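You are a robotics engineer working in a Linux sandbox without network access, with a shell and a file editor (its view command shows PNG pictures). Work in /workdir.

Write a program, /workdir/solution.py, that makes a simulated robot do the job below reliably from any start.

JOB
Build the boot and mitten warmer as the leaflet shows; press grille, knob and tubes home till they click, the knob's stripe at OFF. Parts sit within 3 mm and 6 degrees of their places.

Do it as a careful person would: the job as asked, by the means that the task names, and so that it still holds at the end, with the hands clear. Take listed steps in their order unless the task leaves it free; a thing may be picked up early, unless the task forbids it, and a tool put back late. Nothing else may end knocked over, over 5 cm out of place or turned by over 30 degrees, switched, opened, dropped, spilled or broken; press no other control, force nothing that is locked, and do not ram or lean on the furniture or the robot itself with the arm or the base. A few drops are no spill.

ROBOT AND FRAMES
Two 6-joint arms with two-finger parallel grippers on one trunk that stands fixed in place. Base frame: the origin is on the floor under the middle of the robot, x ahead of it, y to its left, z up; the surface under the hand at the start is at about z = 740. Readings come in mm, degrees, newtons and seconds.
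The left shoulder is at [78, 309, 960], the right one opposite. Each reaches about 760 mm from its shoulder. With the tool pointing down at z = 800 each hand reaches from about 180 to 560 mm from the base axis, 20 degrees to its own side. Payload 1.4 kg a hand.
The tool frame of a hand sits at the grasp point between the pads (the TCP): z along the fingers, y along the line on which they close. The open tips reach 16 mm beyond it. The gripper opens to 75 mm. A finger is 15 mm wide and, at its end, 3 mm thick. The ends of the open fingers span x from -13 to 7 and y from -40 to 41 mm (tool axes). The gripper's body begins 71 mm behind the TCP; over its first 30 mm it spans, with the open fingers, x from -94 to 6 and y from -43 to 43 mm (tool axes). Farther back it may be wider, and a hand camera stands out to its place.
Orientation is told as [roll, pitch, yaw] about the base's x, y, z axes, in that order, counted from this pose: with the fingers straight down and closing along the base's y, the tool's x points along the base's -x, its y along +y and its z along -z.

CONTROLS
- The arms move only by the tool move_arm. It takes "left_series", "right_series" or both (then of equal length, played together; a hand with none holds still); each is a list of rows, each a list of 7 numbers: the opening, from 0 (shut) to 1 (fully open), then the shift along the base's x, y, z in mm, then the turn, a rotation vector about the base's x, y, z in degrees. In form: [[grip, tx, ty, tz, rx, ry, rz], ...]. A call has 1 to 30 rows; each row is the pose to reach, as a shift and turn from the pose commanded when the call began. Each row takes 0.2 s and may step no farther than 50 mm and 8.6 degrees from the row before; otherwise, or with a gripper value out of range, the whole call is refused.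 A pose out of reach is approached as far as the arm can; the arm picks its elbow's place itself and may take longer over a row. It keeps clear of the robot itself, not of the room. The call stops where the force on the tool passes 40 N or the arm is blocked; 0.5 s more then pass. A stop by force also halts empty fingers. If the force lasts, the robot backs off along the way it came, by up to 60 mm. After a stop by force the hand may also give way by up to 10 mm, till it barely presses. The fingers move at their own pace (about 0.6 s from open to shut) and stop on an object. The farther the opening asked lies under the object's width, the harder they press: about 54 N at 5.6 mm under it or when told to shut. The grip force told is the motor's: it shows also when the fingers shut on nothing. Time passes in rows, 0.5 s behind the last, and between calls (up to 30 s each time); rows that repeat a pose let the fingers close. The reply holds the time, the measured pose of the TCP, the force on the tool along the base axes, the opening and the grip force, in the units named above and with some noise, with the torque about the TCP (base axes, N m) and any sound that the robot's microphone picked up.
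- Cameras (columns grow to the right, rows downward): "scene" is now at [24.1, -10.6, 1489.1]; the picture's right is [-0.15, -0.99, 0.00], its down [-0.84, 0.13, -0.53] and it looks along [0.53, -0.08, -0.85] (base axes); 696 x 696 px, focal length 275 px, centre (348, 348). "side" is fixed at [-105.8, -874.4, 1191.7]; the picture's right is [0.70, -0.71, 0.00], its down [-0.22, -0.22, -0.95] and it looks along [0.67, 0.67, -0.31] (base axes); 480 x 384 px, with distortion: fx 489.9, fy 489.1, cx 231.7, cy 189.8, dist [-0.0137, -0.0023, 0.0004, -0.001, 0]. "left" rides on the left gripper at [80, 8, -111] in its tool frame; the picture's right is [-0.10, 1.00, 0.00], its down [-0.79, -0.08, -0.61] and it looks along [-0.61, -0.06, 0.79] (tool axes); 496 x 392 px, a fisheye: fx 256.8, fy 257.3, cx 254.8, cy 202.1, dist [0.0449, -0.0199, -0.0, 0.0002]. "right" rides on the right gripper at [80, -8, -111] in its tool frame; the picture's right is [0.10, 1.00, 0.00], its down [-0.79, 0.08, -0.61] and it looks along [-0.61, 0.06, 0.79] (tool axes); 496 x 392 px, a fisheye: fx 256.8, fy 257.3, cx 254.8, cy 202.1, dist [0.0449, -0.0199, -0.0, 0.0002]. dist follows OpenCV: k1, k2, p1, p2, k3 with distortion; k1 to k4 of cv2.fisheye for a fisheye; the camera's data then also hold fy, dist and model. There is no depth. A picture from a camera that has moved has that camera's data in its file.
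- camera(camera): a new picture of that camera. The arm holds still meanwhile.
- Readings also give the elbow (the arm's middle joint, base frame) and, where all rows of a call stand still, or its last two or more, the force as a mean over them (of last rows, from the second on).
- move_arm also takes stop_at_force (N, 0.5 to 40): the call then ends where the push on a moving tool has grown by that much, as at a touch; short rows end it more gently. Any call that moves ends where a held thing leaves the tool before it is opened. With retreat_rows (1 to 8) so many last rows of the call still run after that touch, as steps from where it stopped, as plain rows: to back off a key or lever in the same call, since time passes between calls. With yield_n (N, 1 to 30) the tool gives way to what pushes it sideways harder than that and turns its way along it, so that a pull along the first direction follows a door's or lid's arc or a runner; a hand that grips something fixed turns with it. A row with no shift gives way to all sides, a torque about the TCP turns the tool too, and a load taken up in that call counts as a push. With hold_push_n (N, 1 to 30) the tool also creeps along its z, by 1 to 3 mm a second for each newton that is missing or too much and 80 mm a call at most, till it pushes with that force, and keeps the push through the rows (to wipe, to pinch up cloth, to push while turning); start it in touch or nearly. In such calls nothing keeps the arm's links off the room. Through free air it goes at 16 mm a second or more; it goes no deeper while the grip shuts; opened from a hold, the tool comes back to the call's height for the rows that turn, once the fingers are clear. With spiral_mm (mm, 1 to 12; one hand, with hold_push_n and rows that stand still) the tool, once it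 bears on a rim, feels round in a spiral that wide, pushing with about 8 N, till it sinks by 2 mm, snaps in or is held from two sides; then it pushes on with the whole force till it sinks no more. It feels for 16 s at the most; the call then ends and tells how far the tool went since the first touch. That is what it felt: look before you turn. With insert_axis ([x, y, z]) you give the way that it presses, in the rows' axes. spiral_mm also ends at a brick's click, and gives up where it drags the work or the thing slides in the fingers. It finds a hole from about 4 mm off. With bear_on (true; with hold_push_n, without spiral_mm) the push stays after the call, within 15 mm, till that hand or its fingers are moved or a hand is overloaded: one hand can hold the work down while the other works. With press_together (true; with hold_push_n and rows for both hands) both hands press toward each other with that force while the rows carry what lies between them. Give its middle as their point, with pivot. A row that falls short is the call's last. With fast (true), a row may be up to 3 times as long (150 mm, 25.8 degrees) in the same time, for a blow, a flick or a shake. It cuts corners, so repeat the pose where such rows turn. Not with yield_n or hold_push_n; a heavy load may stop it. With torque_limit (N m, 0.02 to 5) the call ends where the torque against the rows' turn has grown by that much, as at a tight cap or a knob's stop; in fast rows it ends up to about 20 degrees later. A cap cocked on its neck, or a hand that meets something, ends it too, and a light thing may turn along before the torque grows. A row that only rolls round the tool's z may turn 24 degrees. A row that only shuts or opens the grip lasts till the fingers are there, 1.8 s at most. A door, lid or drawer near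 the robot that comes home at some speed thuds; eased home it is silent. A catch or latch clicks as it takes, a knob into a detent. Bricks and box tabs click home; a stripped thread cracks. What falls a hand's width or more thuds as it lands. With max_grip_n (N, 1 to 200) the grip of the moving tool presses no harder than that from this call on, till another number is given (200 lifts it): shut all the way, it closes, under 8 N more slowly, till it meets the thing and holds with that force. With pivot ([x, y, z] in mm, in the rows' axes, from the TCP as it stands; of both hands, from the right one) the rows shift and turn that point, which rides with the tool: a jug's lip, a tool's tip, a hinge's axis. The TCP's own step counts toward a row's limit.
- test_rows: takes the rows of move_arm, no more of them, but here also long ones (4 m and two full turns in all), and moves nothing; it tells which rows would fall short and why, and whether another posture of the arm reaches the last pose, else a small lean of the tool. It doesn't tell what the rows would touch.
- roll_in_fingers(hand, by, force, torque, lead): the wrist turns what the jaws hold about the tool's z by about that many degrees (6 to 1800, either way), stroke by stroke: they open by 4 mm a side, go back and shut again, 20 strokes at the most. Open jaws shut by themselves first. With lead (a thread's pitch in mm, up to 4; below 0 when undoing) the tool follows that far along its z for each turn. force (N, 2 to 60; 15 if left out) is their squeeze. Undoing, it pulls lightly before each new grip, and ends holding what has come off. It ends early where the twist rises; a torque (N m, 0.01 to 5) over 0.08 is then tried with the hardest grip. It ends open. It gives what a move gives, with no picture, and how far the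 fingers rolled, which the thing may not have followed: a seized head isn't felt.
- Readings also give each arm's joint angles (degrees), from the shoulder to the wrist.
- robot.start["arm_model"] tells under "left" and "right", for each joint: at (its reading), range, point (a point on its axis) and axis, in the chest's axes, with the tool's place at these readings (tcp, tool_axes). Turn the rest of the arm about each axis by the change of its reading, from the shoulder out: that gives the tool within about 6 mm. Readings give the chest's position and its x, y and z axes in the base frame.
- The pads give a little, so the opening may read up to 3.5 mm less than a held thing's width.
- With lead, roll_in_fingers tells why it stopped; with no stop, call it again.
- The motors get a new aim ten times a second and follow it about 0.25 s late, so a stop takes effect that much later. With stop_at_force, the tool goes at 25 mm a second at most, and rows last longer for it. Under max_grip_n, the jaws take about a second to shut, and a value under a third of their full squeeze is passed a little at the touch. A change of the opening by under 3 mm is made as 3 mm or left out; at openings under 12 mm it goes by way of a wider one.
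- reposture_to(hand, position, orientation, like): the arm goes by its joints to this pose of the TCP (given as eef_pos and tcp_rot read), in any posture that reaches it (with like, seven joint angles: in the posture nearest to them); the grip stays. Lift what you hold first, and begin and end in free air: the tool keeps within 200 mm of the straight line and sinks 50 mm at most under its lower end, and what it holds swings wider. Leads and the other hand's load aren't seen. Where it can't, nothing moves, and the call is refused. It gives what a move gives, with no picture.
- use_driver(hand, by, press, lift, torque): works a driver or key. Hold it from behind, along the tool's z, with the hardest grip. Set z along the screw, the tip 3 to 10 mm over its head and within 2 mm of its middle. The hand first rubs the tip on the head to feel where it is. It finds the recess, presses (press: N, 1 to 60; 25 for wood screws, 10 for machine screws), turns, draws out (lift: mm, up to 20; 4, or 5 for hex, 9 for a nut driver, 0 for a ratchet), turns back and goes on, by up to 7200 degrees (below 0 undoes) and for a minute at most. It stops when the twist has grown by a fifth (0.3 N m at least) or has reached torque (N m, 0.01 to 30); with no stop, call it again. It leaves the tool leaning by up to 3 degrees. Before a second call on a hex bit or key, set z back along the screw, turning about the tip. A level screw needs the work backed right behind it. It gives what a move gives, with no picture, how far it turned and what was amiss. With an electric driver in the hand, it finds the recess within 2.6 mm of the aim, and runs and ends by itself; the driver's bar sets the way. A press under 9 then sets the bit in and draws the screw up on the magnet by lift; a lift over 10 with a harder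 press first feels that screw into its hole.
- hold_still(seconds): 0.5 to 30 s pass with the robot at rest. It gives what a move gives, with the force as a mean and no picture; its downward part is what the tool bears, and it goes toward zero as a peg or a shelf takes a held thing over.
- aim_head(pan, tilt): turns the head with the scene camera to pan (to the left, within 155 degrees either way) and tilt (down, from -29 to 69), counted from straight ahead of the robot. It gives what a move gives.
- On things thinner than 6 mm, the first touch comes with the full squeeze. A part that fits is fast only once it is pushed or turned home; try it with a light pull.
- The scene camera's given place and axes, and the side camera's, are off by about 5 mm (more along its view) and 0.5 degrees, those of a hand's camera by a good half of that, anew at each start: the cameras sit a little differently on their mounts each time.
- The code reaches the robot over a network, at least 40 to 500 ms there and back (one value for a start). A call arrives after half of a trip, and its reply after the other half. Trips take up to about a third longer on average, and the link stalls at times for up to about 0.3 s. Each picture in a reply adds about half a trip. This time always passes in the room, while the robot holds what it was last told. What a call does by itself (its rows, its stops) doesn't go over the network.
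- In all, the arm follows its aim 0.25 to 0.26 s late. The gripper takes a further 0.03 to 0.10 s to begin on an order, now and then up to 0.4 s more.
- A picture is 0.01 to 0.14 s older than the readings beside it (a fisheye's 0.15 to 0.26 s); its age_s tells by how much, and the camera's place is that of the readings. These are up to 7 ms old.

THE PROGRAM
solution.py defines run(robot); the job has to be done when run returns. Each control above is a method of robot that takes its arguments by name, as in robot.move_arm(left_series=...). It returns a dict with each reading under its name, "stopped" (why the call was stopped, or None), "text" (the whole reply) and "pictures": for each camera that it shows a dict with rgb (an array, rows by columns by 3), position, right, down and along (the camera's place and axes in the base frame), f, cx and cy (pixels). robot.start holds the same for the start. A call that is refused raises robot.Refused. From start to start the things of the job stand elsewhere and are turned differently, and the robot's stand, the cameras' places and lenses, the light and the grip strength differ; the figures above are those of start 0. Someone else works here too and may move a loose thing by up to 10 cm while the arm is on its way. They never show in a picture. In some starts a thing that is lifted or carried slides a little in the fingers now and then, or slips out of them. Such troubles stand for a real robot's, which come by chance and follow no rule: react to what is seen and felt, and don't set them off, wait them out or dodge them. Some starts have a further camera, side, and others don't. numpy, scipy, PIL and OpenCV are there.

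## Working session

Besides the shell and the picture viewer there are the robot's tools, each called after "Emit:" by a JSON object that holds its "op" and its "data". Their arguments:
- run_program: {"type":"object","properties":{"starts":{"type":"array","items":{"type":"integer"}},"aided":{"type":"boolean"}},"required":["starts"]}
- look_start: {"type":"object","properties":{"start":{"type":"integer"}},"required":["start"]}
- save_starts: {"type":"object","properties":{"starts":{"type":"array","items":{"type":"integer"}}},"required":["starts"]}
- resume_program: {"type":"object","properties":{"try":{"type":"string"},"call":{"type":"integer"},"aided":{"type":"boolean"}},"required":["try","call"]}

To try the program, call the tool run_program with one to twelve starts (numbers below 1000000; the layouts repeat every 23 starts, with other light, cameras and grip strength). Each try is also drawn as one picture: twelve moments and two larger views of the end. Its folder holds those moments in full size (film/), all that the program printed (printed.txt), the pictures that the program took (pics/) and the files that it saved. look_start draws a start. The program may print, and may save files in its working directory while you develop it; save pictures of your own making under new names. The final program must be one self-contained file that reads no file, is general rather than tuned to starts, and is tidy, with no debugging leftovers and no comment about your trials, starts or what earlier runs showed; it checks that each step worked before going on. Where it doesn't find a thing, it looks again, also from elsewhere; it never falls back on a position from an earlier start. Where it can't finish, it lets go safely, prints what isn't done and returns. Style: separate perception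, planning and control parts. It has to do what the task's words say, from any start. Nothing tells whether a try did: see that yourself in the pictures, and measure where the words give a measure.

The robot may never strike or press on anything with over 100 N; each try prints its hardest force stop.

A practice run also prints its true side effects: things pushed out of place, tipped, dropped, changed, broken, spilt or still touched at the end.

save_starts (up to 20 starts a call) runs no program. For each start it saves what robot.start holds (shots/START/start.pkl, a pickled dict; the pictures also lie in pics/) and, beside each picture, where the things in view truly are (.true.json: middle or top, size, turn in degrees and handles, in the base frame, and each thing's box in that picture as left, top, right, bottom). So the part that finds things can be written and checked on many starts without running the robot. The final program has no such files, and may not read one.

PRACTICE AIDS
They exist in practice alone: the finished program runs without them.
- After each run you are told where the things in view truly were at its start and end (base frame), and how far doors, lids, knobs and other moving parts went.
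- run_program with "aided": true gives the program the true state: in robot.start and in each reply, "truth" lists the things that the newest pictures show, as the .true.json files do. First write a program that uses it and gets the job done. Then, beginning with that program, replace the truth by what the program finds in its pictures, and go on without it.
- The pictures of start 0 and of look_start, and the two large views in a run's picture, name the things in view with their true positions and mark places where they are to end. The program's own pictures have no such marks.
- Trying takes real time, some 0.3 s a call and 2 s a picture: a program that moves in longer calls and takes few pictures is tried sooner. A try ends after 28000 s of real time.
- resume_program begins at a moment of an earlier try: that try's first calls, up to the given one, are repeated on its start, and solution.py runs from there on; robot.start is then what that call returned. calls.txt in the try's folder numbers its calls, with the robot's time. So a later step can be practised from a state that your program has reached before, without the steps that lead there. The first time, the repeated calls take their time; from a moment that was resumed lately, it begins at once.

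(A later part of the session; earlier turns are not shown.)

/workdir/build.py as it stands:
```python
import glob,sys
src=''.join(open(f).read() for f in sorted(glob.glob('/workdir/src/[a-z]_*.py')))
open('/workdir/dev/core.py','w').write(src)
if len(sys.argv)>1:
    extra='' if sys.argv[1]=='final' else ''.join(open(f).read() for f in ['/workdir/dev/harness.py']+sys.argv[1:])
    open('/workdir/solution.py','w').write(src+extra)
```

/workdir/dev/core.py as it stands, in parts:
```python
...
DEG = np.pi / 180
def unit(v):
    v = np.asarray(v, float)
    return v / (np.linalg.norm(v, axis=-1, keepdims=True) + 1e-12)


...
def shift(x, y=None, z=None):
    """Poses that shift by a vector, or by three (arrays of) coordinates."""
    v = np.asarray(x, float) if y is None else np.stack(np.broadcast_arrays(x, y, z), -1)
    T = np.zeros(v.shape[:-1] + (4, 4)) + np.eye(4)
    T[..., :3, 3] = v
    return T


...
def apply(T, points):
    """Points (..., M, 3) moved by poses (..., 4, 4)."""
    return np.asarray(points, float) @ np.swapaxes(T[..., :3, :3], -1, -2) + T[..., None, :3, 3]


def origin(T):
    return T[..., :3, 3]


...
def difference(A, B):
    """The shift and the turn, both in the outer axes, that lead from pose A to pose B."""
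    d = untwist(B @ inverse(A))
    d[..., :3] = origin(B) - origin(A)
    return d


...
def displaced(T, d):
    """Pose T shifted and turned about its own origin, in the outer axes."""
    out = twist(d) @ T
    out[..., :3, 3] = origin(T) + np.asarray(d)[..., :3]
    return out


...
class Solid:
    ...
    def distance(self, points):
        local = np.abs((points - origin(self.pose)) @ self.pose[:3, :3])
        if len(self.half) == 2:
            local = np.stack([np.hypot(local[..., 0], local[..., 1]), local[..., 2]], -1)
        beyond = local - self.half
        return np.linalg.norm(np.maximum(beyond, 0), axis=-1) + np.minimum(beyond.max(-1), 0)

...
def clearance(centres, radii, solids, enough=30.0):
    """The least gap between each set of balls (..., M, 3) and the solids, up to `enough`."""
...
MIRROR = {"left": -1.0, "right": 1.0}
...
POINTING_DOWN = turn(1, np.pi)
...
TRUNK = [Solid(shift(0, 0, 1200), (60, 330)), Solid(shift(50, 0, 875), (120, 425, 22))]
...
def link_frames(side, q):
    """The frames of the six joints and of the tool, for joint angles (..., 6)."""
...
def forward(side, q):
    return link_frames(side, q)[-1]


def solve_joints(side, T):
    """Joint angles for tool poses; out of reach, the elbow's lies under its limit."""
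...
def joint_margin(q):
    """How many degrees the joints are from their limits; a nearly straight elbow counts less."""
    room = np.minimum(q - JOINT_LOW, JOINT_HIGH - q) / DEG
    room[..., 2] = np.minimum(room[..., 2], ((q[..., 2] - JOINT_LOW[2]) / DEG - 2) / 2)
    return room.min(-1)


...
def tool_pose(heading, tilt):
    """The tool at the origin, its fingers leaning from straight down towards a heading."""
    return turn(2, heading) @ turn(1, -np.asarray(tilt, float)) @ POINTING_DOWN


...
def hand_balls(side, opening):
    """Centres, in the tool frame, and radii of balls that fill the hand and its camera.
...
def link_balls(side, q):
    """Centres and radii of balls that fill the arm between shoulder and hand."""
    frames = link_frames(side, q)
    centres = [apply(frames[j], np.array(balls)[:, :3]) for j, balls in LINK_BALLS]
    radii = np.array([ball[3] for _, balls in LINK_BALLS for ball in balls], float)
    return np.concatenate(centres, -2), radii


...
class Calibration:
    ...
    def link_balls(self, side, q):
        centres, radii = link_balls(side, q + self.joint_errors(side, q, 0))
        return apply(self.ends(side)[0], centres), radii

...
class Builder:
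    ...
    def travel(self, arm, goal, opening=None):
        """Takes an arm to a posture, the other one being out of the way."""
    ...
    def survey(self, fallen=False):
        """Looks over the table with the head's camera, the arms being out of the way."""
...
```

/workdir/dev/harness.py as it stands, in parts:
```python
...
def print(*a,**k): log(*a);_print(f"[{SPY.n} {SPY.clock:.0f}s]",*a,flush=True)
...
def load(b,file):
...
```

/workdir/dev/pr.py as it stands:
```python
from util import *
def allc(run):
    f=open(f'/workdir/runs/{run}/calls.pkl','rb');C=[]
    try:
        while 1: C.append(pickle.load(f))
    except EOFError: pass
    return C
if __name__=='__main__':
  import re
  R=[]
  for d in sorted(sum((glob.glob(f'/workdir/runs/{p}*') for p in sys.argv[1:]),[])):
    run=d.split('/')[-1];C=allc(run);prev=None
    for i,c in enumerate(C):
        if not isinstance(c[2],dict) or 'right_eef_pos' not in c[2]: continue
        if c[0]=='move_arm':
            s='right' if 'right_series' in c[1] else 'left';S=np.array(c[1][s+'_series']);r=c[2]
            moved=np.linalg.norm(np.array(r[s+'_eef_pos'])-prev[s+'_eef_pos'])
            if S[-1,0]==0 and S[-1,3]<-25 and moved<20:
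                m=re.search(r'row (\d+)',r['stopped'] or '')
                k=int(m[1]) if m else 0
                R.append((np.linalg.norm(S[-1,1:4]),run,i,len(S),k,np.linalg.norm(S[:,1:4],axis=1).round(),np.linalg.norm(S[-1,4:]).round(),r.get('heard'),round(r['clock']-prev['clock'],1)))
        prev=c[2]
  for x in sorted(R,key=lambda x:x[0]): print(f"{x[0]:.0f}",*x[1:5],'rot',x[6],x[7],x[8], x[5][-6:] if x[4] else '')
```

```bash
cd /workdir/dev; cat > drift.py <<'EOF'
"""integrates the rows into the commanded pose as believed, and compares with the reading"""
from pr import *
def rp(r,s):
    T=shift(r[s+'_eef_pos']);T[:3,:3]=Rotation.from_euler('xyz',r[s+'_tcp_rot'],True).as_matrix();return T@POINTING_DOWN
def series(run):
    C=allc(run);cmd={s:rp(C[0][2],s) for s in MIRROR};out=[]
    for i,c in enumerate(C[1:],1):
        r=c[2]
        if not isinstance(r,dict) or 'left_eef_pos' not in r: continue
        for s in MIRROR:
            if s+'_series' in c[1]:
                S=np.array(c[1][s+'_series']);cmd[s]=displaced(cmd[s],np.r_[S[-1,1:4],S[-1,4:]*DEG]);M=rp(r,s)
                d=difference(cmd[s],M);dq=(solve_joints(s,M)-solve_joints(s,cmd[s]))/DEG
                out.append((i,s,len(S),np.linalg.norm(S[-1,1:4]),d[:3],dq,solve_joints(s,cmd[s])/DEG,S[-1,0]))
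                if r['stopped']: cmd[s]=M
            if c[0]=='reposture_to' and c[1]['hand']==s:
                T=shift(c[1]['position']);T[:3,:3]=Rotation.from_euler('xyz',c[1]['orientation'],True).as_matrix();cmd[s]=T@POINTING_DOWN
    return out,C
if __name__=='__main__':
    o,C=series('028_start20')
    print([ (j['range']) for j in C[0][2]['arm_model']['left']['joints']] if 'joints' in C[0][2]['arm_model']['left'] else C[0][2]['arm_model']['left'])
    for x in o:
        if 158<x[0]<236: print(x[0],x[1][0],x[2],round(x[3]),x[4].round(1),x[5].round(1),'elbow cmd',x[6][2].round(1))
EOF
python drift.py | cut -c1-200 | head -50
```

```text
{'at': [6.86, 1.4, 0.0, 95.96, 82.88, 90.4, 6.83], 'range': [[-148.0, 173.0], [-88.0, 118.0], [0.0, 0.0], [2.0, 175.0], [-88.0, 88.0], [2.0, 178.0], [-118.0, 118.0]], 'point': [[60.0, 300.0, -40.9], [
159 l 7 118 [-1.1  0.2  3.1] [ 0.  -0.6  0.4  0.2  0.4 -0.1] elbow cmd 47.7
161 l 24 84 [0.7 1.4 3.5] [-0.1 -0.3 -0.   0.   0.1  0.1] elbow cmd 48.5
163 l 16 45 [-0.1 -2.2  2.5] [ 0.2 -0.3 -0.   0.3 -0.2 -0.1] elbow cmd 26.6
164 l 6 0 [0.7 0.5 1.4] [-0.   1.1 -2.6  1.6  0.1  0.1] elbow cmd 26.6
166 l 13 41 [14.5  2.9 29.8] [-0.1 -2.6 -0.4 -1.   0.4 -0.3] elbow cmd 17.1
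167 l 2 47 [11.4  1.7 26.8] [-0.  -0.6 -3.7  0.8  0.2  0.1] elbow cmd 17.5
168 l 9 88 [-1.  -0.6 -6.7] [ 0.1  0.5  0.3 -0.3  0.2 -0.3] elbow cmd 48.3
170 l 11 80 [ 1.  -0.1  5.4] [-0.  -0.6  0.1  0.1 -0.1  0.3] elbow cmd 49.6
171 l 6 1 [-0.5  0.  -0.7] [-0.   0.   0.1 -0.  -0.  -0.1] elbow cmd 49.6
173 l 13 29 [-1.3  0.2 -1.5] [-0.1  0.   0.2  0.  -0.1 -0.1] elbow cmd 47.9
174 l 1 0 [-0.8  0.1 -0.4] [-0.   0.1 -0.2  0.4 -0.1 -0.2] elbow cmd 47.9
175 l 6 40 [-3.2 -1.2 -8.6] [ 0.1  0.5  0.6 -0.3 -0.   0. ] elbow cmd 44.5
177 l 28 481 [-1.8 -0.6  1.3] [ 0.1 -0.3  0.2  0.2 -0.2  0.3] elbow cmd 119.3
179 l 8 9 [-1.5  0.7 -1.7] [ 0.   0.1  0.3 -0.2 -0.1 -0.1] elbow cmd 119.9
180 l 9 15 [ 3.2 -4.6  5.9] [ 0.1 -0.7 -0.2 -0.5 -0.1  0.1] elbow cmd 120.4
181 l 5 10 [-0.9  0.8 -1.1] [-0.   0.1 -0.   0.2 -0.1 -0. ] elbow cmd 120.1
182 l 1 0 [-1.1  0.6 -1.1] [ 0.1  0.1  0.   0.1  0.1 -0. ] elbow cmd 120.1
183 l 4 30 [-0.5  0.2 -3.3] [ 0.1  0.5  0.1 -0.4  0.2  0.3] elbow cmd 120.0
184 l 19 79 [-0.  -0.8  1. ] [-0.1 -0.3  0.1 -0.2 -0.3  0.2] elbow cmd 104.8
186 l 19 91 [2.2 0.9 3. ] [-0.3 -0.4 -0.1  0.2  0.2 -0.1] elbow cmd 124.5
187 l 6 1 [-0.2 -0.8  0.7] [ 0.2  0.1 -0.3  0.4  0.3  0.3] elbow cmd 124.5
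189 l 13 26 [ 2.4  0.1 22.9] [-0.3 -4.2 -0.4  4.1  0.  -0.4] elbow cmd 125.9
190 l 4 54 [ 2.3  1.8 19.2] [-0.3 -2.9 -1.4  4.2  0.3 -0.1] elbow cmd 124.2
191 l 24 66 [ 2.1 -0.1 22.8] [-0.2 -2.  -2.7  4.2  0.1 -0. ] elbow cmd 107.0
192 l 1 0 [ 2.6  0.6 22.6] [-0.3 -2.  -2.7  4.3  0.1 -0.2] elbow cmd 107.0
194 l 22 102 [ 1.3  1.1 22.1] [-0.3 -4.  -0.8  4.7 -0.1  0.1] elbow cmd 124.9
195 l 6 1 [ 1.1  0.5 20.7] [-0.2 -3.7 -0.8  4.4 -0.1 -0.2] elbow cmd 124.9
197 l 13 34 [ 2.   0.2 22.3] [-0.3 -4.2 -0.3  4.3 -0.1 -0.1] elbow cmd 125.5
198 l 4 49 [ 0.9  1.3 18.1] [-0.2 -3.1 -0.9  4.2 -0.1 -0.2] elbow cmd 124.8
199 l 17 86 [ 4.4 -0.7 24.4] [-0.5 -1.9 -3.2  4.4  0.1 -0.1] elbow cmd 106.9
201 l 19 87 [ 2.5  0.4 23.8] [-0.3 -3.1 -2.   5.  -0.1 -0.5] elbow cmd 117.0
202 l 6 1 [ 0.9  0.5 20.6] [-0.2 -2.9 -1.4  4.4 -0.1  0. ] elbow cmd 117.0
204 l 13 34 [ 2.2  0.4 22. ] [-0.3 -3.5 -0.8  4.   0.  -0.1] elbow cmd 118.6
205 l 4 48 [ 1.1  1.6 17.5] [-0.3 -2.3 -1.5  4.  -0.  -0.1] elbow cmd 116.5
206 l 22 72 [ 2.8  1.1 22. ] [-0.4 -1.7 -2.9  4.5  0.3  0.1] elbow cmd 107.0
207 l 1 0 [ 2.7  1.  21.7] [-0.5 -1.8 -2.8  4.4 -0.1 -0.1] elbow cmd 107.0
209 l 18 102 [ 1.9 -0.7 22.7] [-0.3 -3.9 -0.9  4.4 -0.3 -0.4] elbow cmd 124.5
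210 l 6 1 [ 1.1 -0.3 20.7] [-0.2 -3.6 -0.9  4.5 -0.3  0. ] elbow cmd 124.5
212 l 13 34 [ 1.1  1.  21.2] [-0.3 -4.1 -0.3  4.7 -0.2 -0.1] elbow cmd 125.6
213 l 4 48 [ 1.1  1.8 18.6] [-0.4 -3.3 -0.9  4.3 -0.3 -0.3] elbow cmd 124.9
214 l 13 92 [ 1.8 -0.  22. ] [-0.1 -0.8 -3.7  4.1  0.2 -0.2] elbow cmd 68.5
216 l 7 93 [ 2.4 -0.1 22.9] [-0.3 -1.8 -2.3  3.9 -0.3 -0. ] elbow cmd 80.9
217 l 6 1 [ 0.9  0.8 20.3] [-0.2 -1.5 -2.1  3.9 -0.  -0. ] elbow cmd 80.9
219 l 13 37 [ 2.5 -0.2 22.2] [-0.2 -2.2 -1.5  3.5 -0.  -0. ] elbow cmd 81.3
220 l 4 47 [ 0.7  1.  16.1] [-0.1 -1.2 -1.8  3.1  0.1 -0.1] elbow cmd 78.1
221 l 6 81 [ 1.  -0.3 16.7] [ 0.1  0.1 -4.1  4.3  0.3 -0.7] elbow cmd 75.0
223 l 6 92 [ 3.  -1.  25.1] [-0.3 -1.9 -2.8  4.5 -0.4  0.2] elbow cmd 82.2
225 l 14 56 [-0.2 -0.3 -1.8] [-0.   0.6 -0.4  0.4 -0.1  0.4] elbow cmd 107.1
227 l 21 88 [-0.9  1.4  0.1] [-0.2 -0.3  0.4 -0.1 -0.4  0. ] elbow cmd 116.2
```

```bash
cd /workdir/dev; cat > tr.py <<'EOF'
from drift import *
rows=[]
for d in sorted(sum((glob.glob(f'/workdir/runs/{p}*') for p in ['019','020','024','028']),[])):
    run=d.split('/')[-1];o,C=series(run)
    for x in o:
        q=x[6]*DEG+x[5]*DEG;s=x[1]
        c,r=link_balls(s,q);g=np.array([t.distance(c)-r for t in TRUNK])
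        if g.min()<32: rows.append((g.min(),run,x[0],s,np.unravel_index(g.argmin(),g.shape),c[g.min(0).argmin()].round(),x[4].round(),(q/DEG).round()))
for r in sorted(rows,key=lambda r:r[0])[:40]: print(f'{r[0]:.1f}',*r[1:4],int(r[4][0]),int(r[4][1]),*r[5:])
print(len(rows))
EOF
python tr.py
```

```text
16.0 024_start62 333 right 1 13 [227. 196. 905.] [-1. -1. -2.] [  71.   69.   53.   45.  124. -113.]
16.9 024_start62 335 right 1 13 [229. 197. 878.] [-1. -0.  2.] [  71.   73.   51.   43.  123. -112.]
17.5 024_start62 336 right 1 13 [230. 198. 877.] [-0. -0.  1.] [  71.   73.   51.   43.  123. -112.]
19.2 024_start62 337 right 1 13 [230. 193. 907.] [-1. -5. -9.] [  71.   69.   52.   47.  123. -112.]
19.8 024_start62 332 right 1 13 [230. 195. 910.] [ 2. -1.  3.] [  71.   68.   53.   45.  123. -113.]
26.6 024_start55 342 right 1 0 [ 170. -306.  966.] [ 1. -2. -1.] [ -3.  86.  22.   7. 101.   3.]
27.1 024_start55 343 right 1 0 [ 170. -305.  966.] [-0. -1. -6.] [ -3.  86.  24.   6. 101.   3.]
28.1 024_start55 344 right 1 0 [ 170. -305.  967.] [ 1. -2. -4.] [ -3.  85.  25.   5. 101.   3.]
28.6 028_start20 395 right 1 13 [233.  92. 929.] [-0.  1. -0.] [ 66.  42. 103.   1. 129.  45.]
28.7 028_start20 394 right 1 13 [233.  91. 929.] [5. 5. 9.] [ 66.  42. 103.   1. 129.  45.]
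28.8 028_start20 396 right 1 13 [233.  92. 929.] [ 0.  0. -0.] [ 66.  42. 103.   1. 129.  45.]
29.0 019_start13 152 right 1 9 [231.  21. 939.] [-1.  2.  1.] [ 62.  47. 110. -32.  91.   4.]
30.0 019_start13 154 right 1 9 [233.  19. 938.] [ 1. -1. -1.] [ 62.  47. 110. -32.  90.   4.]
30.0 019_start13 153 right 1 9 [233.  19. 938.] [ 1. -0. -1.] [ 62.  47. 110. -32.  90.   4.]
31.9 028_start20 189 left 1 13 [237.   9. 929.] [ 2.  0. 23.] [ 59.  29. 125.  -1. 128.  49.]
15
```

View /workdir/runs/028_start20/film.png

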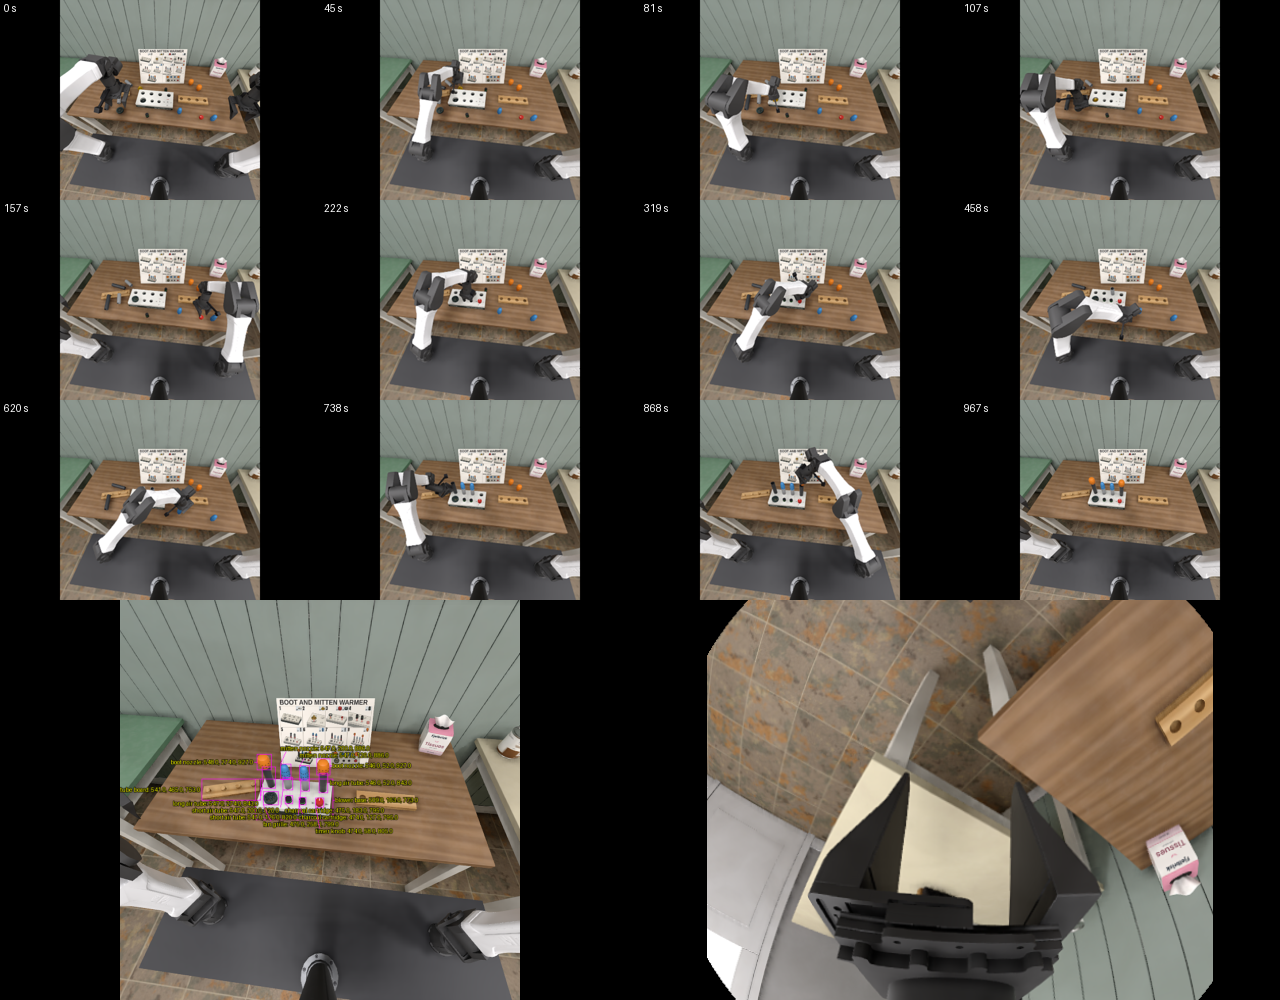

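```bash
cd /workdir/dev; python -c "
from pr import *
C=allc('028_start20')
for i in (186,187,189,190,197): print(i,C[i][2]['clock'],len(C[i][1]['left_series']))
print(C[189][2]['text']); print({k:v for k,v in C[189][2].items() if k not in ('text','pictures','truth') and not k.startswith(('left_','right_'))})
print(np.array(C[189][1]['left_series']).round(1))
print(C[188][2]['text'])
"
```

```text
186 422.5 19
187 424.3 6
189 426.1 13
190 427.6 4
197 445.5 13
clock: 426.1
left_eef_pos: [323.8, 14.9, 780.4]
left_tcp_rot: [2.7, -45.2, -1.4]
left_force: [0.6, -1.4, 0.2]
left_torque: [0.09, 0.04, 0.04]
left_width: 52.7
left_gripper_force: 0.1
left_joint angles: [58.7, 29.2, 0.0, 125.4, -0.5, 128.5, 49.3]
left_elbow: [137.0, 172.9, 1191.2]
left hand out of reach, approached as far as the arm can: row 3 (row 3: the arm would meet the robot's body; short by 4.0 mm and 0.0 degrees)
right_eef_pos: [213.1, -517.0, 1030.1]
right_tcp_rot: [0.1, -9.9, -54.6]
right_force: [0.2, -0.5, 0.1]
right_torque: [0.01, 0.0, 0.0]
right_width: 42.5
right_gripper_force: 0.1
right_joint angles: [-54.9, 0.1, 0.0, 92.1, 77.9, 89.8, -0.2]
right_elbow: [71.9, -316.9, 1223.9]
left joints allow a turn about the tool's z of: [130.0, -70.0]
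chest position: [-0.0, -0.1, 960.1]
chest axes: [[1.0, 0.0, 0.0], [0.0, 1.0, 0.0], [0.0, 0.0, 1.0]]
head pan, tilt: [6.2, 56.1]
{'stopped': None, 'clock': 426.1, 'left hand out of reach, approached as far as the arm can': "row 3 (row 3: the arm would meet the robot's body; short by 4.0 mm and 0.0 degrees)", "left joints allow a turn about the tool's z of": [130.0, -70.0], 'chest position': [-0.0, -0.1, 960.1], 'chest axes': [[1.0, 0.0, 0.0], [0.0, 1.0, 0.0], [0.0, 0.0, 1.0]], 'head pan, tilt': [6.2, 56.1]}
[[  0.7  -3.2  -1.7  -2.9   0.3  -0.1   0. ]
 [  0.7  -2.1   2.2  -2.3  -0.3   0.1  -0.1]
 [  0.7  -6.8  -1.4  -6.4   0.3  -0.2  -0. ]
 [  0.7  -3.9   2.3  -7.4  -0.3   0.1  -0.2]
 [  0.7  -6.9  -1.4 -13.1   0.3  -0.1  -0. ]
 [  0.7  -4.    2.3 -14.   -0.3   0.1  -0.2]
 [  0.7  -7.   -1.4 -19.9   0.3  -0.1  -0. ]
 [  0.7  -4.1   2.2 -20.7  -0.3   0.1  -0.2]
 [  0.7  -7.1  -1.3 -26.6   0.3  -0.1  -0. ]
 [  0.7  -4.2   2.2 -24.   -0.3   0.1  -0.2]
 [  0.7  -6.6  -0.8 -26.2   0.2  -0.1  -0.1]
 [  0.7  -5.2   1.  -24.9  -0.1   0.1  -0.1]
 [  0.7  -5.7   0.4 -25.3   0.    0.   -0.1]]
taken
```

```bash
cd /workdir/dev; python -c "
from pr import *
import collections
K=collections.Counter()
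for d in sorted(glob.glob('/workdir/runs/0*')):
    run=d.split('/')[-1]
    try: C=allc(run)
    except Exception as e: continue
    for i,c in enumerate(C):
        if isinstance(c[2],dict):
            for k in c[2]:
                K[k]+=1
                if 'reach' in k: print(run,i,c[2][k])
print(K)
" | cut -c1-1500
```

```text
028_start20 189 row 3 (row 3: the arm would meet the robot's body; short by 4.0 mm and 0.0 degrees)
Counter({'stopped': 8533, 'text': 8533, 'pictures': 8533, 'clock': 6616, 'left_eef_pos': 6616, 'left_tcp_rot': 6616, 'left_force': 6616, 'left_torque': 6616, 'left_width': 6616, 'left_gripper_force': 6616, 'left_joint angles': 6616, 'left_elbow': 6616, 'right_eef_pos': 6616, 'right_tcp_rot': 6616, 'right_force': 6616, 'right_torque': 6616, 'right_width': 6616, 'right_gripper_force': 6616, 'right_joint angles': 6616, 'right_elbow': 6616, 'chest position': 6616, 'chest axes': 6616, 'head pan, tilt': 6616, 'truth': 6176, "left joints allow a turn about the tool's z of": 3338, "right joints allow a turn about the tool's z of": 3186, 'stops so far': 2053, 'taken': 1927, 'left_mean force': 616, 'right_mean force': 616, 'heard': 98, 'arm_model': 40, 'stopped in row 12 (right hand)': 21, 'stopped in row 12 (left hand)': 14, 'stopped in row 3 (left hand)': 5, 'stopped in row 11 (right hand)': 4, 'the right tool went since the first touch': 3, 'stopped in row 10 (right hand)': 3, 'stopped in row 11 (left hand)': 2, 'stopped in row 9 (right hand)': 2, 'stopped in row 3 (right hand)': 1, 'stopped in row 1 (right hand)': 1, 'left hand out of reach, approached as far as the arm can': 1, 'stopped in row 8 (left hand)': 1})
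```

```bash
cd /workdir/dev; cat > k5.py <<'EOF'
def build(self):
    self.survey()
    arm=self.arms['left'];out=[]
    rng=np.random.default_rng(0)
    T0=shift(340,60,960)@tool_pose(0,30*DEG)
    self.travel(arm,solve_joints('left',T0))
    T0=forward('left',arm.command)
    n=0
    while n<700:
        T=shift(rng.uniform(250,480),rng.uniform(-200,400),750)@tool_pose(rng.uniform(-110,110)*DEG,rng.uniform(-30,75)*DEG)
        Ts=shift(0,0,np.arange(200,-1,-20.))@T
        q=solve_joints('left',Ts);ok=joint_margin(q)>0
        if ok.sum()<6: continue
        Ts,q=Ts[ok],q[ok]
        g=clearance(*link_balls('left',q),TRUNK,200.)
        if g.min()>75 or g[0]<20: continue
        way=np.concatenate([forward('left',np.linspace(arm.command,q[0],9)[1:-1]),Ts])
        d=difference(T0,way)
        r=self.robot.robot.test_rows(left_series=np.c_[np.ones(len(d)),d[:,:3],d[:,3:]/DEG].tolist())
        out.append((way,r['text']));n+=1
        if n<6: print(r['text'])
    pickle.dump(out,open('probe.pkl','wb'))
Builder.build=build
EOF
cd ..; python build.py dev/k5.py
```

```text
(no output)
```

Emit:
{"op": "run_program", "data": {"starts": [20], "aided": true}}

```text
start 20: the program ran to its end; ended at 129 s after 705 calls; force stops 0; side effects: none; picture: runs/029_start20/film.png
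truly, at the start (base frame, mm): blower base middle [510.0, 100.0, 773.0], turned -90.0 degrees; fan impeller middle [638.0, 263.0, 753.0], turned -79.0 degrees; charcoal cartridge middle [362.0, 144.0, 760.0], turned -23.0 degrees; charcoal cartridge middle [631.0, 20.0, 760.0], turned -127.0 degrees; boot nozzle middle [736.0, -209.0, 774.0], turned -6.0 degrees; mitten nozzle middle [386.0, -355.0, 779.0], turned 118.0 degrees; mitten nozzle middle [418.0, -103.0, 779.0], turned 168.0 degrees; boot nozzle middle [675.0, -277.0, 774.0], turned 175.0 degrees; long air tube middle [446.0, 496.0, 763.0], turned -80.0 degrees; short air tube middle [491.0, 412.0, 763.0], turned -77.0 degrees; short air tube middle [680.0, 384.0, 756.0], turned 141.0 degrees; long air tube middle [629.0, 465.0, 756.0], turned -13.0 degrees; fan grille middle [384.0, 372.0, 750.0], turned 103.0 degrees; timer knob middle [396.0, -276.0, 749.0], turned 8.0 degrees; nozzle rack middle [550.0, -220.0, 749.0], turned -90.0 degrees; tube board middle [541.0, 465.0, 753.0], turned -74.0 degrees
truly, at the end (base frame, mm): blower base middle [510.0, 100.0, 773.0], turned -90.0 degrees; fan impeller middle [638.0, 263.0, 753.0], turned -79.0 degrees; charcoal cartridge middle [362.0, 144.0, 760.0], turned -23.0 degrees; charcoal cartridge middle [631.0, 20.0, 760.0], turned -127.0 degrees; boot nozzle middle [736.0, -209.0, 774.0], turned -6.0 degrees; mitten nozzle middle [386.0, -355.0, 779.0], turned 118.0 degrees; mitten nozzle middle [418.0, -103.0, 779.0], turned 168.0 degrees; boot nozzle middle [675.0, -277.0, 774.0], turned 175.0 degrees; long air tube middle [446.0, 496.0, 763.0], turned -80.0 degrees; short air tube middle [491.0, 412.0, 763.0], turned -77.0 degrees; short air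 tube middle [680.0, 384.0, 756.0], turned 141.0 degrees; long air tube middle [629.0, 465.0, 756.0], turned -13.0 degrees; fan grille middle [384.0, 372.0, 750.0], turned 103.0 degrees; timer knob middle [396.0, -276.0, 749.0], turned 8.0 degrees; tube board middle [541.0, 465.0, 753.0], turned -74.0 degrees
[4 16s] every row is in reach
[4 16s] every row is in reach
[4 16s] every row is in reach
[4 16s] every row is in reach
[4 16s] every row is in reach
[5 128s] UNDONE ['impeller', 'grille', 'knob', 'cartridge', 'cartridge', 'short tube', 'short tube', 'mitten nozzle', 'mitten nozzle', 'long tube', 'long tube', 'boot nozzle', 'boot nozzle'] real 209s cpu 10s pics 1
```

```bash
cd /workdir/dev; cat > pb.py <<'EOF'
from util import *
import re,collections
O=pickle.load(open('/workdir/runs/029_start20/probe.pkl','rb'))
print(collections.Counter(re.sub(r'[0-9.]+','#',t)[:150] for w,t in O).most_common(8))
bad=[];good=[]
for way,t in O:
    m=re.findall(r'row (\d+): ([^;]*); short by ([0-9.]+) mm',t)
    k=int(m[0][0])-1 if m else len(way)
    good+=list(way[7:k])
    if m and 'body' in m[0][1] and k>7:
        d=origin(way[k-1])-origin(way[k]);bad.append(shift(unit(d)*float(m[0][2]))@way[k])
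good=np.array(good);bad=np.array(bad);print(len(good),len(bad))
pickle.dump((good,bad),open('/tmp/gb.pkl','wb'))
for T in bad[:40]:
    q=solve_joints('left',T);c,r=link_balls('left',q);g=np.array([t.distance(c)-r for t in TRUNK]);F=link_frames('left',q)
    print((q/DEG).round(),'gaps',g.min(1).round(),g.argmin(1),'wrist',origin(F[3]).round(),origin(F[4]).round(),'tcp',origin(T).round())
EOF
python pb.py | cut -c1-700
```

```text
[('every row is in reach', 580), ("left hand would fall short: row #, #, # (row #: the arm would meet the robot's body; short by # mm and # degrees; no clear posture reaches the last po", 21), ("left hand would fall short: row #, # (row #: the arm would meet the robot's body; short by # mm and # degrees; no clear posture reaches the last pose ", 18), ("left hand would fall short: row #, #, #, # (row #: the arm would meet the robot's body; short by # mm and # degrees; no clear posture reaches the last", 16), ("left hand would fall short: row #, #, #, #, # (row #: the arm would meet the robot's body; short by # mm and # degrees; no clear posture reaches the l", 12), ("left hand would fall shor
6598 120
[ 51. -20. 164. -26. 125.  17.] gaps [132.  73.] [13 13] wrist [ 136.  204. 1046.] [ 177.  153. 1012.] tcp [311. 123. 908.]
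[ 62.  33. 102.  40. 118.  80.] gaps [89. 64.] [ 3 13] wrist [ 238.  -34. 1049.] [241. -40. 975.] tcp [279. -27. 808.]
[ 61.  38. 150. -67. 144.  26.] gaps [ 87. -31.] [ 3 12] wrist [161. 119. 918.] [192.  64. 880.] tcp [338.  58. 788.]
[  6. -41. 168.   7. 127.  30.] gaps [203.  71.] [ 0 13] wrist [ 138.  292. 1059.] [ 191.  286. 1007.] tcp [278. 360. 879.]
[ 40.  -6. 149.  35. 128.  87.] gaps [168.  58.] [ 9 13] wrist [ 205.  180. 1063.] [208. 178. 989.] tcp [253. 228. 831.]
[ 30. -12. 155.  11. 130.  52.] gaps [189.  70.] [ 7 13] wrist [ 199.  219. 1059.] [227. 202. 993.] tcp [303. 249. 846.]
[ 54.  30. 114.  28. 103.  58.] gaps [113.  71.] [ 3 13] wrist [ 263.   20. 1025.] [269.  12. 952.] tcp [269.  12. 780.]
[ 34. -12. 158.   0.  98.  12.] gaps [181.  60.] [ 9 13] wrist [ 186.  216. 1048.] [220. 194. 986.] tcp [275. 175. 824.]
[ 39. -12. 154.  29. 128.  75.] gaps [166.  56.] [ 9 13] wrist [ 187.  196. 1064.] [197. 189. 991.] tcp [251. 233. 834.]
[62. 48. 85. 40. 97. 45.] gaps [75. 64.] [ 3 13] wrist [ 262.  -87. 1015.] [266. -95. 941.] tcp [252. -90. 770.]
[ 67.  -6. 154. -34. 141.  20.] gaps [72. 74.] [13 13] wrist [ 128.  142. 1044.] [ 154.   80. 1013.] tcp [299.  46. 926.]
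[ 61.   9. 131.  28. 140.  73.] gaps [94. 65.] [ 9 13] wrist [ 187.   68. 1073.] [ 195.   54. 1001.] tcp [291.  85. 862.]
[ 67.  42.  84.  70. 132. 112.] gaps [64. 67.] [ 3 13] wrist [ 230.  -96. 1063.] [223. -78. 992.] tcp [287. -24. 842.]
[  1. -20. 141.  44.  90.   0.] gaps [183. 105.] [3 0] wrist [ 230.  297. 1135.] [ 250.  297. 1064.] tcp [253. 297. 892.]
[ 59.  31. 108.  30. 109.  60.] gaps [99. 66.] [ 3 13] wrist [ 246.  -11. 1038.] [253. -23. 966.] tcp [275. -22. 795.]
[ 48. -18. 162. -20. 104.   9.] gaps [145.  70.] [13 13] wrist [ 149.  203. 1048.] [ 190.  157. 1007.] tcp [289.  97. 880.]
[-13. -25. 163.  10.  60. -39.] gaps [162.  63.] [ 3 13] wrist [ 173.  327. 1057.] [211. 336. 994.] tcp [277. 291. 842.]
[ 78.  30.  97.  49. 152.  87.] gaps [20. 72.] [ 6 13] wrist [ 138.  -76. 1084.] [ 138.  -80. 1011.] tcp [263. -58. 894.]
[ 64.  30. 107.   9. 115.  32.] gaps [84. 71.] [ 5 13] wrist [ 217.  -27. 1051.] [235. -64. 989.] tcp [304. -96. 835.]
[-12. -29. 165.  15.  61. -41.] gaps [163.  57.] [ 3 13] wrist [ 164.  323. 1056.] [199. 331. 992.] tcp [258. 288. 836.]
[ -3. -12. 156.  31.  70. 106.] gaps [181.  58.] [ 3 13] wrist [ 216.  307. 1055.] [223. 307. 982.] tcp [253. 213. 841.]
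[ 62.  15. 126.  19. 124.  58.] gaps [95. 59.] [ 7 13] wrist [ 197.   46. 1060.] [208.  24. 991.] tcp [277.  26. 833.]
[-20. -33. 167.  -1.  68. -20.] gaps [145.  66.] [ 3 13] wrist [ 148.  333. 1052.] [ 199.  351. 1002.] tcp [298. 335. 862.]
[ -4. -10. 158.   3.  83. -14.] gaps [182.  70.] [ 3 13] wrist [ 214.  312. 1042.] [249. 314. 977.] tcp [290. 306. 810.]
[ 58. -31. 158.  43. 159.  79.] gaps [112.  74.] [10 13] wrist [ 120.  202. 1086.] [ 127.  191. 1013.] tcp [251. 257. 914.]
[ -3. -24. 163.  12.  59. -44.] gaps [178.  60.] [ 3 13] wrist [ 178.  307. 1055.] [214. 309. 990.] tcp [265. 251. 836.]
[-10. -25. 165.   6.  75. -21.] gaps [167.  58.] [ 3 13] wrist [ 170.  320. 1050.] [211. 328. 989.] tcp [273. 311. 829.]
[ 52.  23. 122.  21. 107.  50.] gaps [126.  74.] [ 3 13] wrist [ 253.   52. 1036.] [264.  38. 965.] tcp [286.  37. 794.]
[ 41.  -8. 148.  37. 139.  86.] gaps [165.  66.] [ 9 13] wrist [ 203.  178. 1072.] [206. 175. 998.] tcp [272. 247. 857.]
[ 43.  27. 127.  24.  95.  76.] gaps [143.  73.] [ 3 13] wrist [ 280.   95. 1000.] [282.  94. 926.] tcp [258.  79. 756.]
[ 48.  16. 135.  16. 100.  36.] gaps [142.  55.] [ 3 13] wrist [ 237.  102. 1027.] [248.  90. 955.] tcp [251.  89. 783.]
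[ 69.  29. 101.  71. 143. 116.] gaps [62. 53.] [ 6 10] wrist [ 192.  -51. 1075.] [ 183.  -25. 1006.] tcp [274.  42. 877.]
[-52. -38. 165.  14.  40. -44.] gaps [72. 69.] [ 3 13] wrist [ 114.  370. 1066.] [ 142.  406. 1008.] tcp [260. 386. 885.]
[-34. -33. 166.  11.  62. -34.] gaps [117.  57.] [ 3 13] wrist [ 140.  353. 1057.] [175. 377. 996.] tcp [258. 364. 846.]
[ 43.  19. 132.  16.  99.  34.] gaps [149.  76.] [ 3 13] wrist [ 262.  112. 1025.] [274. 101. 953.] tcp [278. 100. 781.]
[  2. -38. 171.  -1.  51. -30.] gaps [197.  56.] [ 3 13] wrist [ 137.  298. 1043.] [192. 296. 993.] tcp [269. 207. 868.]
[ 56.  39. 103.  30.  95.  33.] gaps [102.  76.] [ 3 13] wrist [ 276.  -18. 1008.] [282. -27. 934.] tcp [268. -21. 763.]
[-21. -22. 164.  -6.  79. -11.] gaps [155.  68.] [ 3 13] wrist [ 173.  343. 1049.] [220. 361. 995.] tcp [306. 368. 846.]
[ 55.  -7. 154. -10. 105.  16.] gaps [119.  59.] [13 13] wrist [ 159.  158. 1050.] [188. 117. 996.] tcp [261.  69. 848.]
[ 14. -24. 165.  12. 111.  35.] gaps [204.  51.] [ 3 13] wrist [ 170.  273. 1050.] [203. 265. 984.] tcp [253. 290. 821.]
```

```bash
cd /workdir/dev; cat > pb2.py <<'EOF'
from util import *
good,bad=pickle.load(open('/tmp/gb.pkl','rb'))
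def balls(T):
    q=solve_joints('left',T);c,r=link_balls('left',q);h,rh=hand_balls('left',75.)
    return np.concatenate([c,apply(T,h)],-2),np.r_[r,rh],q
c,r,q=balls(bad);cg,_,qg=balls(good)
g=np.array([t.distance(c)-r for t in TRUNK]);gg=np.array([t.distance(cg)-r for t in TRUNK])
print(len(r),'links',14)
for k in np.argsort(g.min((0,2)))[::3]: 
    j=g[1,k].argmin();print((q[k]/DEG).round(),g[:,k].min(1).round(),j,c[k,j].round(),r[j])
print(np.percentile(gg.min((0,2)),[0,.1,1,2,5,10,50]))
print(np.histogram(gg.min((0,2)),np.arange(-40,100,10)))
print(np.histogram(g.min((0,2)),np.arange(-40,100,10)))
EOF
python pb2.py | cut -c1-700; python -c "
import pickle
O=pickle.load(open('/workdir/runs/029_start20/probe.pkl','rb'))
print([t for w,t in O if 'body' in t][:3])"
```

```text
133 links 14
[ 67.  46. 130. -69. 113.   7.] [ 61. -38.] 9 [174.  38. 903.] 45.0
[ 72.  48. 115. -43. 144.  25.] [ 39. -32.] 12 [174. -56. 902.] 38.0
[ 55.  -7. 154. -10. 105.  16.] [119. -29.] 128 [147. 146. 876.] 7.5
[ 48.  16. 135.  16. 100.  36.] [108. -29.] 128 [147. 112. 874.] 7.5
[ 44. -20. 160.   2. 125.  37.] [154. -28.] 128 [149. 175. 876.] 7.5
[ 60. -17. 159.  -6. 121.  28.] [104. -28.] 128 [123. 149. 876.] 7.5
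[ 68.  43.  83.  53. 123.  89.] [ 59. -28.] 132 [ 148. -117.  877.] 7.5
[ 60.   1. 140.  20. 140.  66.] [ 89. -28.] 127 [138.  75. 877.] 7.5
[-20. -33. 167.  -1.  68. -20.] [145. -28.] 127 [149. 362. 877.] 7.5
[ 52.  -7. 151.  -3. 122.  34.] [126. -27.] 127 [142. 130. 877.] 7.5
[ 76.  52.  62.  87. 149. 115.] [ 21. -27.] 127 [ 143. -147.  877.] 7.5
[ 70.  17. 119.  28. 148.  71.] [ 60. -27.] 127 [142. -13. 878.] 7.5
[ 47.  15. 136.  13.  98.  25.] [132. -27.] 129 [149. 149. 872.] 7.5
[ 68. -23. 158.   8. 150.  49.] [ 68. -26.] 127 [109. 137. 878.] 7.5
[ 68.   7. 129.  53. 156. 100.] [ 63. -26.] 127 [142.  60. 878.] 7.5
[ 71.  55.  59.  63. 128.  85.] [ 37. -26.] 127 [ 143. -181.  879.] 7.5
[ 57.  32. 109.  32. 105.  66.] [ 76. -25.] 129 [143. -14. 871.] 7.5
[ 17. -17. 161.   1. 104.  20.] [198. -25.] 127 [152. 242. 879.] 7.5
[ 62.  33. 102.  40. 118.  80.] [ 87. -25.] 127 [151. -68. 879.] 7.5
[ 57.  26. 118.  21. 104.  42.] [ 79. -25.] 127 [147.  34. 880.] 7.5
[ 50.   7. 139.   8. 114.  40.] [113. -25.] 127 [152. 103. 880.] 7.5
[ 70.  52.  71.  35. 105.  32.] [ 44. -24.] 127 [ 150. -109.  880.] 7.5
[ 13. -15. 162.   8.  77. -27.] [193. -23.] 127 [154. 328. 880.] 7.5
[ 62.  18. 120.  26. 134.  68.] [ 86. -23.] 131 [155.  10. 878.] 7.5
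[ 37.  10. 141.  11. 102.  33.] [150. -22.] 125 [156. 151. 869.] 7.5
[-52. -38. 165.  14.  40. -44.] [ 72. -21.] 128 [123. 412. 879.] 7.5
[-21. -22. 164.  -6.  79. -11.] [155. -21.] 131 [157. 369. 877.] 7.5
[ 52.  46. 146. -76. 130.  17.] [115. -20.] 9 [195. 129. 893.] 45.0
[ 64.  42.  91.  29. 101.  31.] [ 73. -19.] 125 [158. -35. 870.] 7.5
[ 59.  20. 118.  54. 134. 107.] [ 91. -18.] 129 [158.   8. 864.] 7.5
[58. 47. 92. 41. 92. 88.] [ 93. -17.] 129 [ 160. -110.  869.] 7.5
[ 48. -18. 162. -20. 104.   9.] [145. -17.] 127 [161. 178. 877.] 7.5
[ 67.  42.  84.  70. 132. 112.] [ 64. -15.] 129 [ 163. -107.  863.] 7.5
[-19.  -3. 154.   6.  73. -34.] [192. -14.] 125 [164. 402. 864.] 7.5
[ 56.  39. 103.  30.  95.  33.] [100. -12.] 125 [165.  26. 864.] 7.5
[ 30. -12. 155.  11. 130.  52.] [178. -10.] 129 [168. 184. 861.] 7.5
[-14. -18. 160.   7.  61. -40.] [168.  -9.] 125 [169. 385. 863.] 7.5
[-35. -21. 160.  -2.  51. -34.] [140.  -8.] 127 [170. 417. 877.] 7.5
[  2. -38. 171.  -1.  51. -30.] [197.  -6.] 127 [172. 323. 863.] 7.5
[ 39.  -1. 156. -18. 102.  12.] [169.  -3.] 127 [174. 187. 854.] 7.5
[-35.   -29.37 -23.86 -17.02  -1.78  11.48  61.27]
(array([   4,  101,  100,  170,  249,  295,  399,  500,  550,  811,  961, 1092,  873]), array([-40, -30, -20, -10,   0,  10,  20,  30,  40,  50,  60,  70,  80,  90]))
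(array([ 5, 78, 22, 13,  0,  0,  1,  0,  0,  0,  1,  0,  0]), array([-40, -30, -20, -10,   0,  10,  20,  30,  40,  50,  60,  70,  80,  90]))
["left hand would fall short: row 11, 12, 13, 14, 15, 16 (row 11: the arm would meet the robot's body; short by 18.0 mm and 0.0 degrees; another posture of the arm reaches the last pose)", "left hand would fall short: row 16, 17, 18 (row 16: the arm would meet the robot's body; short by 18.0 mm and 0.0 degrees; no clear posture reaches the last pose from here; it does with the tool turned by [-10.0, 28.0, 0.0] degrees about the base axes)", "left hand would fall short: row 17, 18 (row 17: the arm would meet the robot's body; short by 18.0 mm and 0.0 degrees; no clear posture reaches the last pose from here; it does with the tool turned by [-3.0, 11.0, -10.0] degrees about the base axes)"]
```

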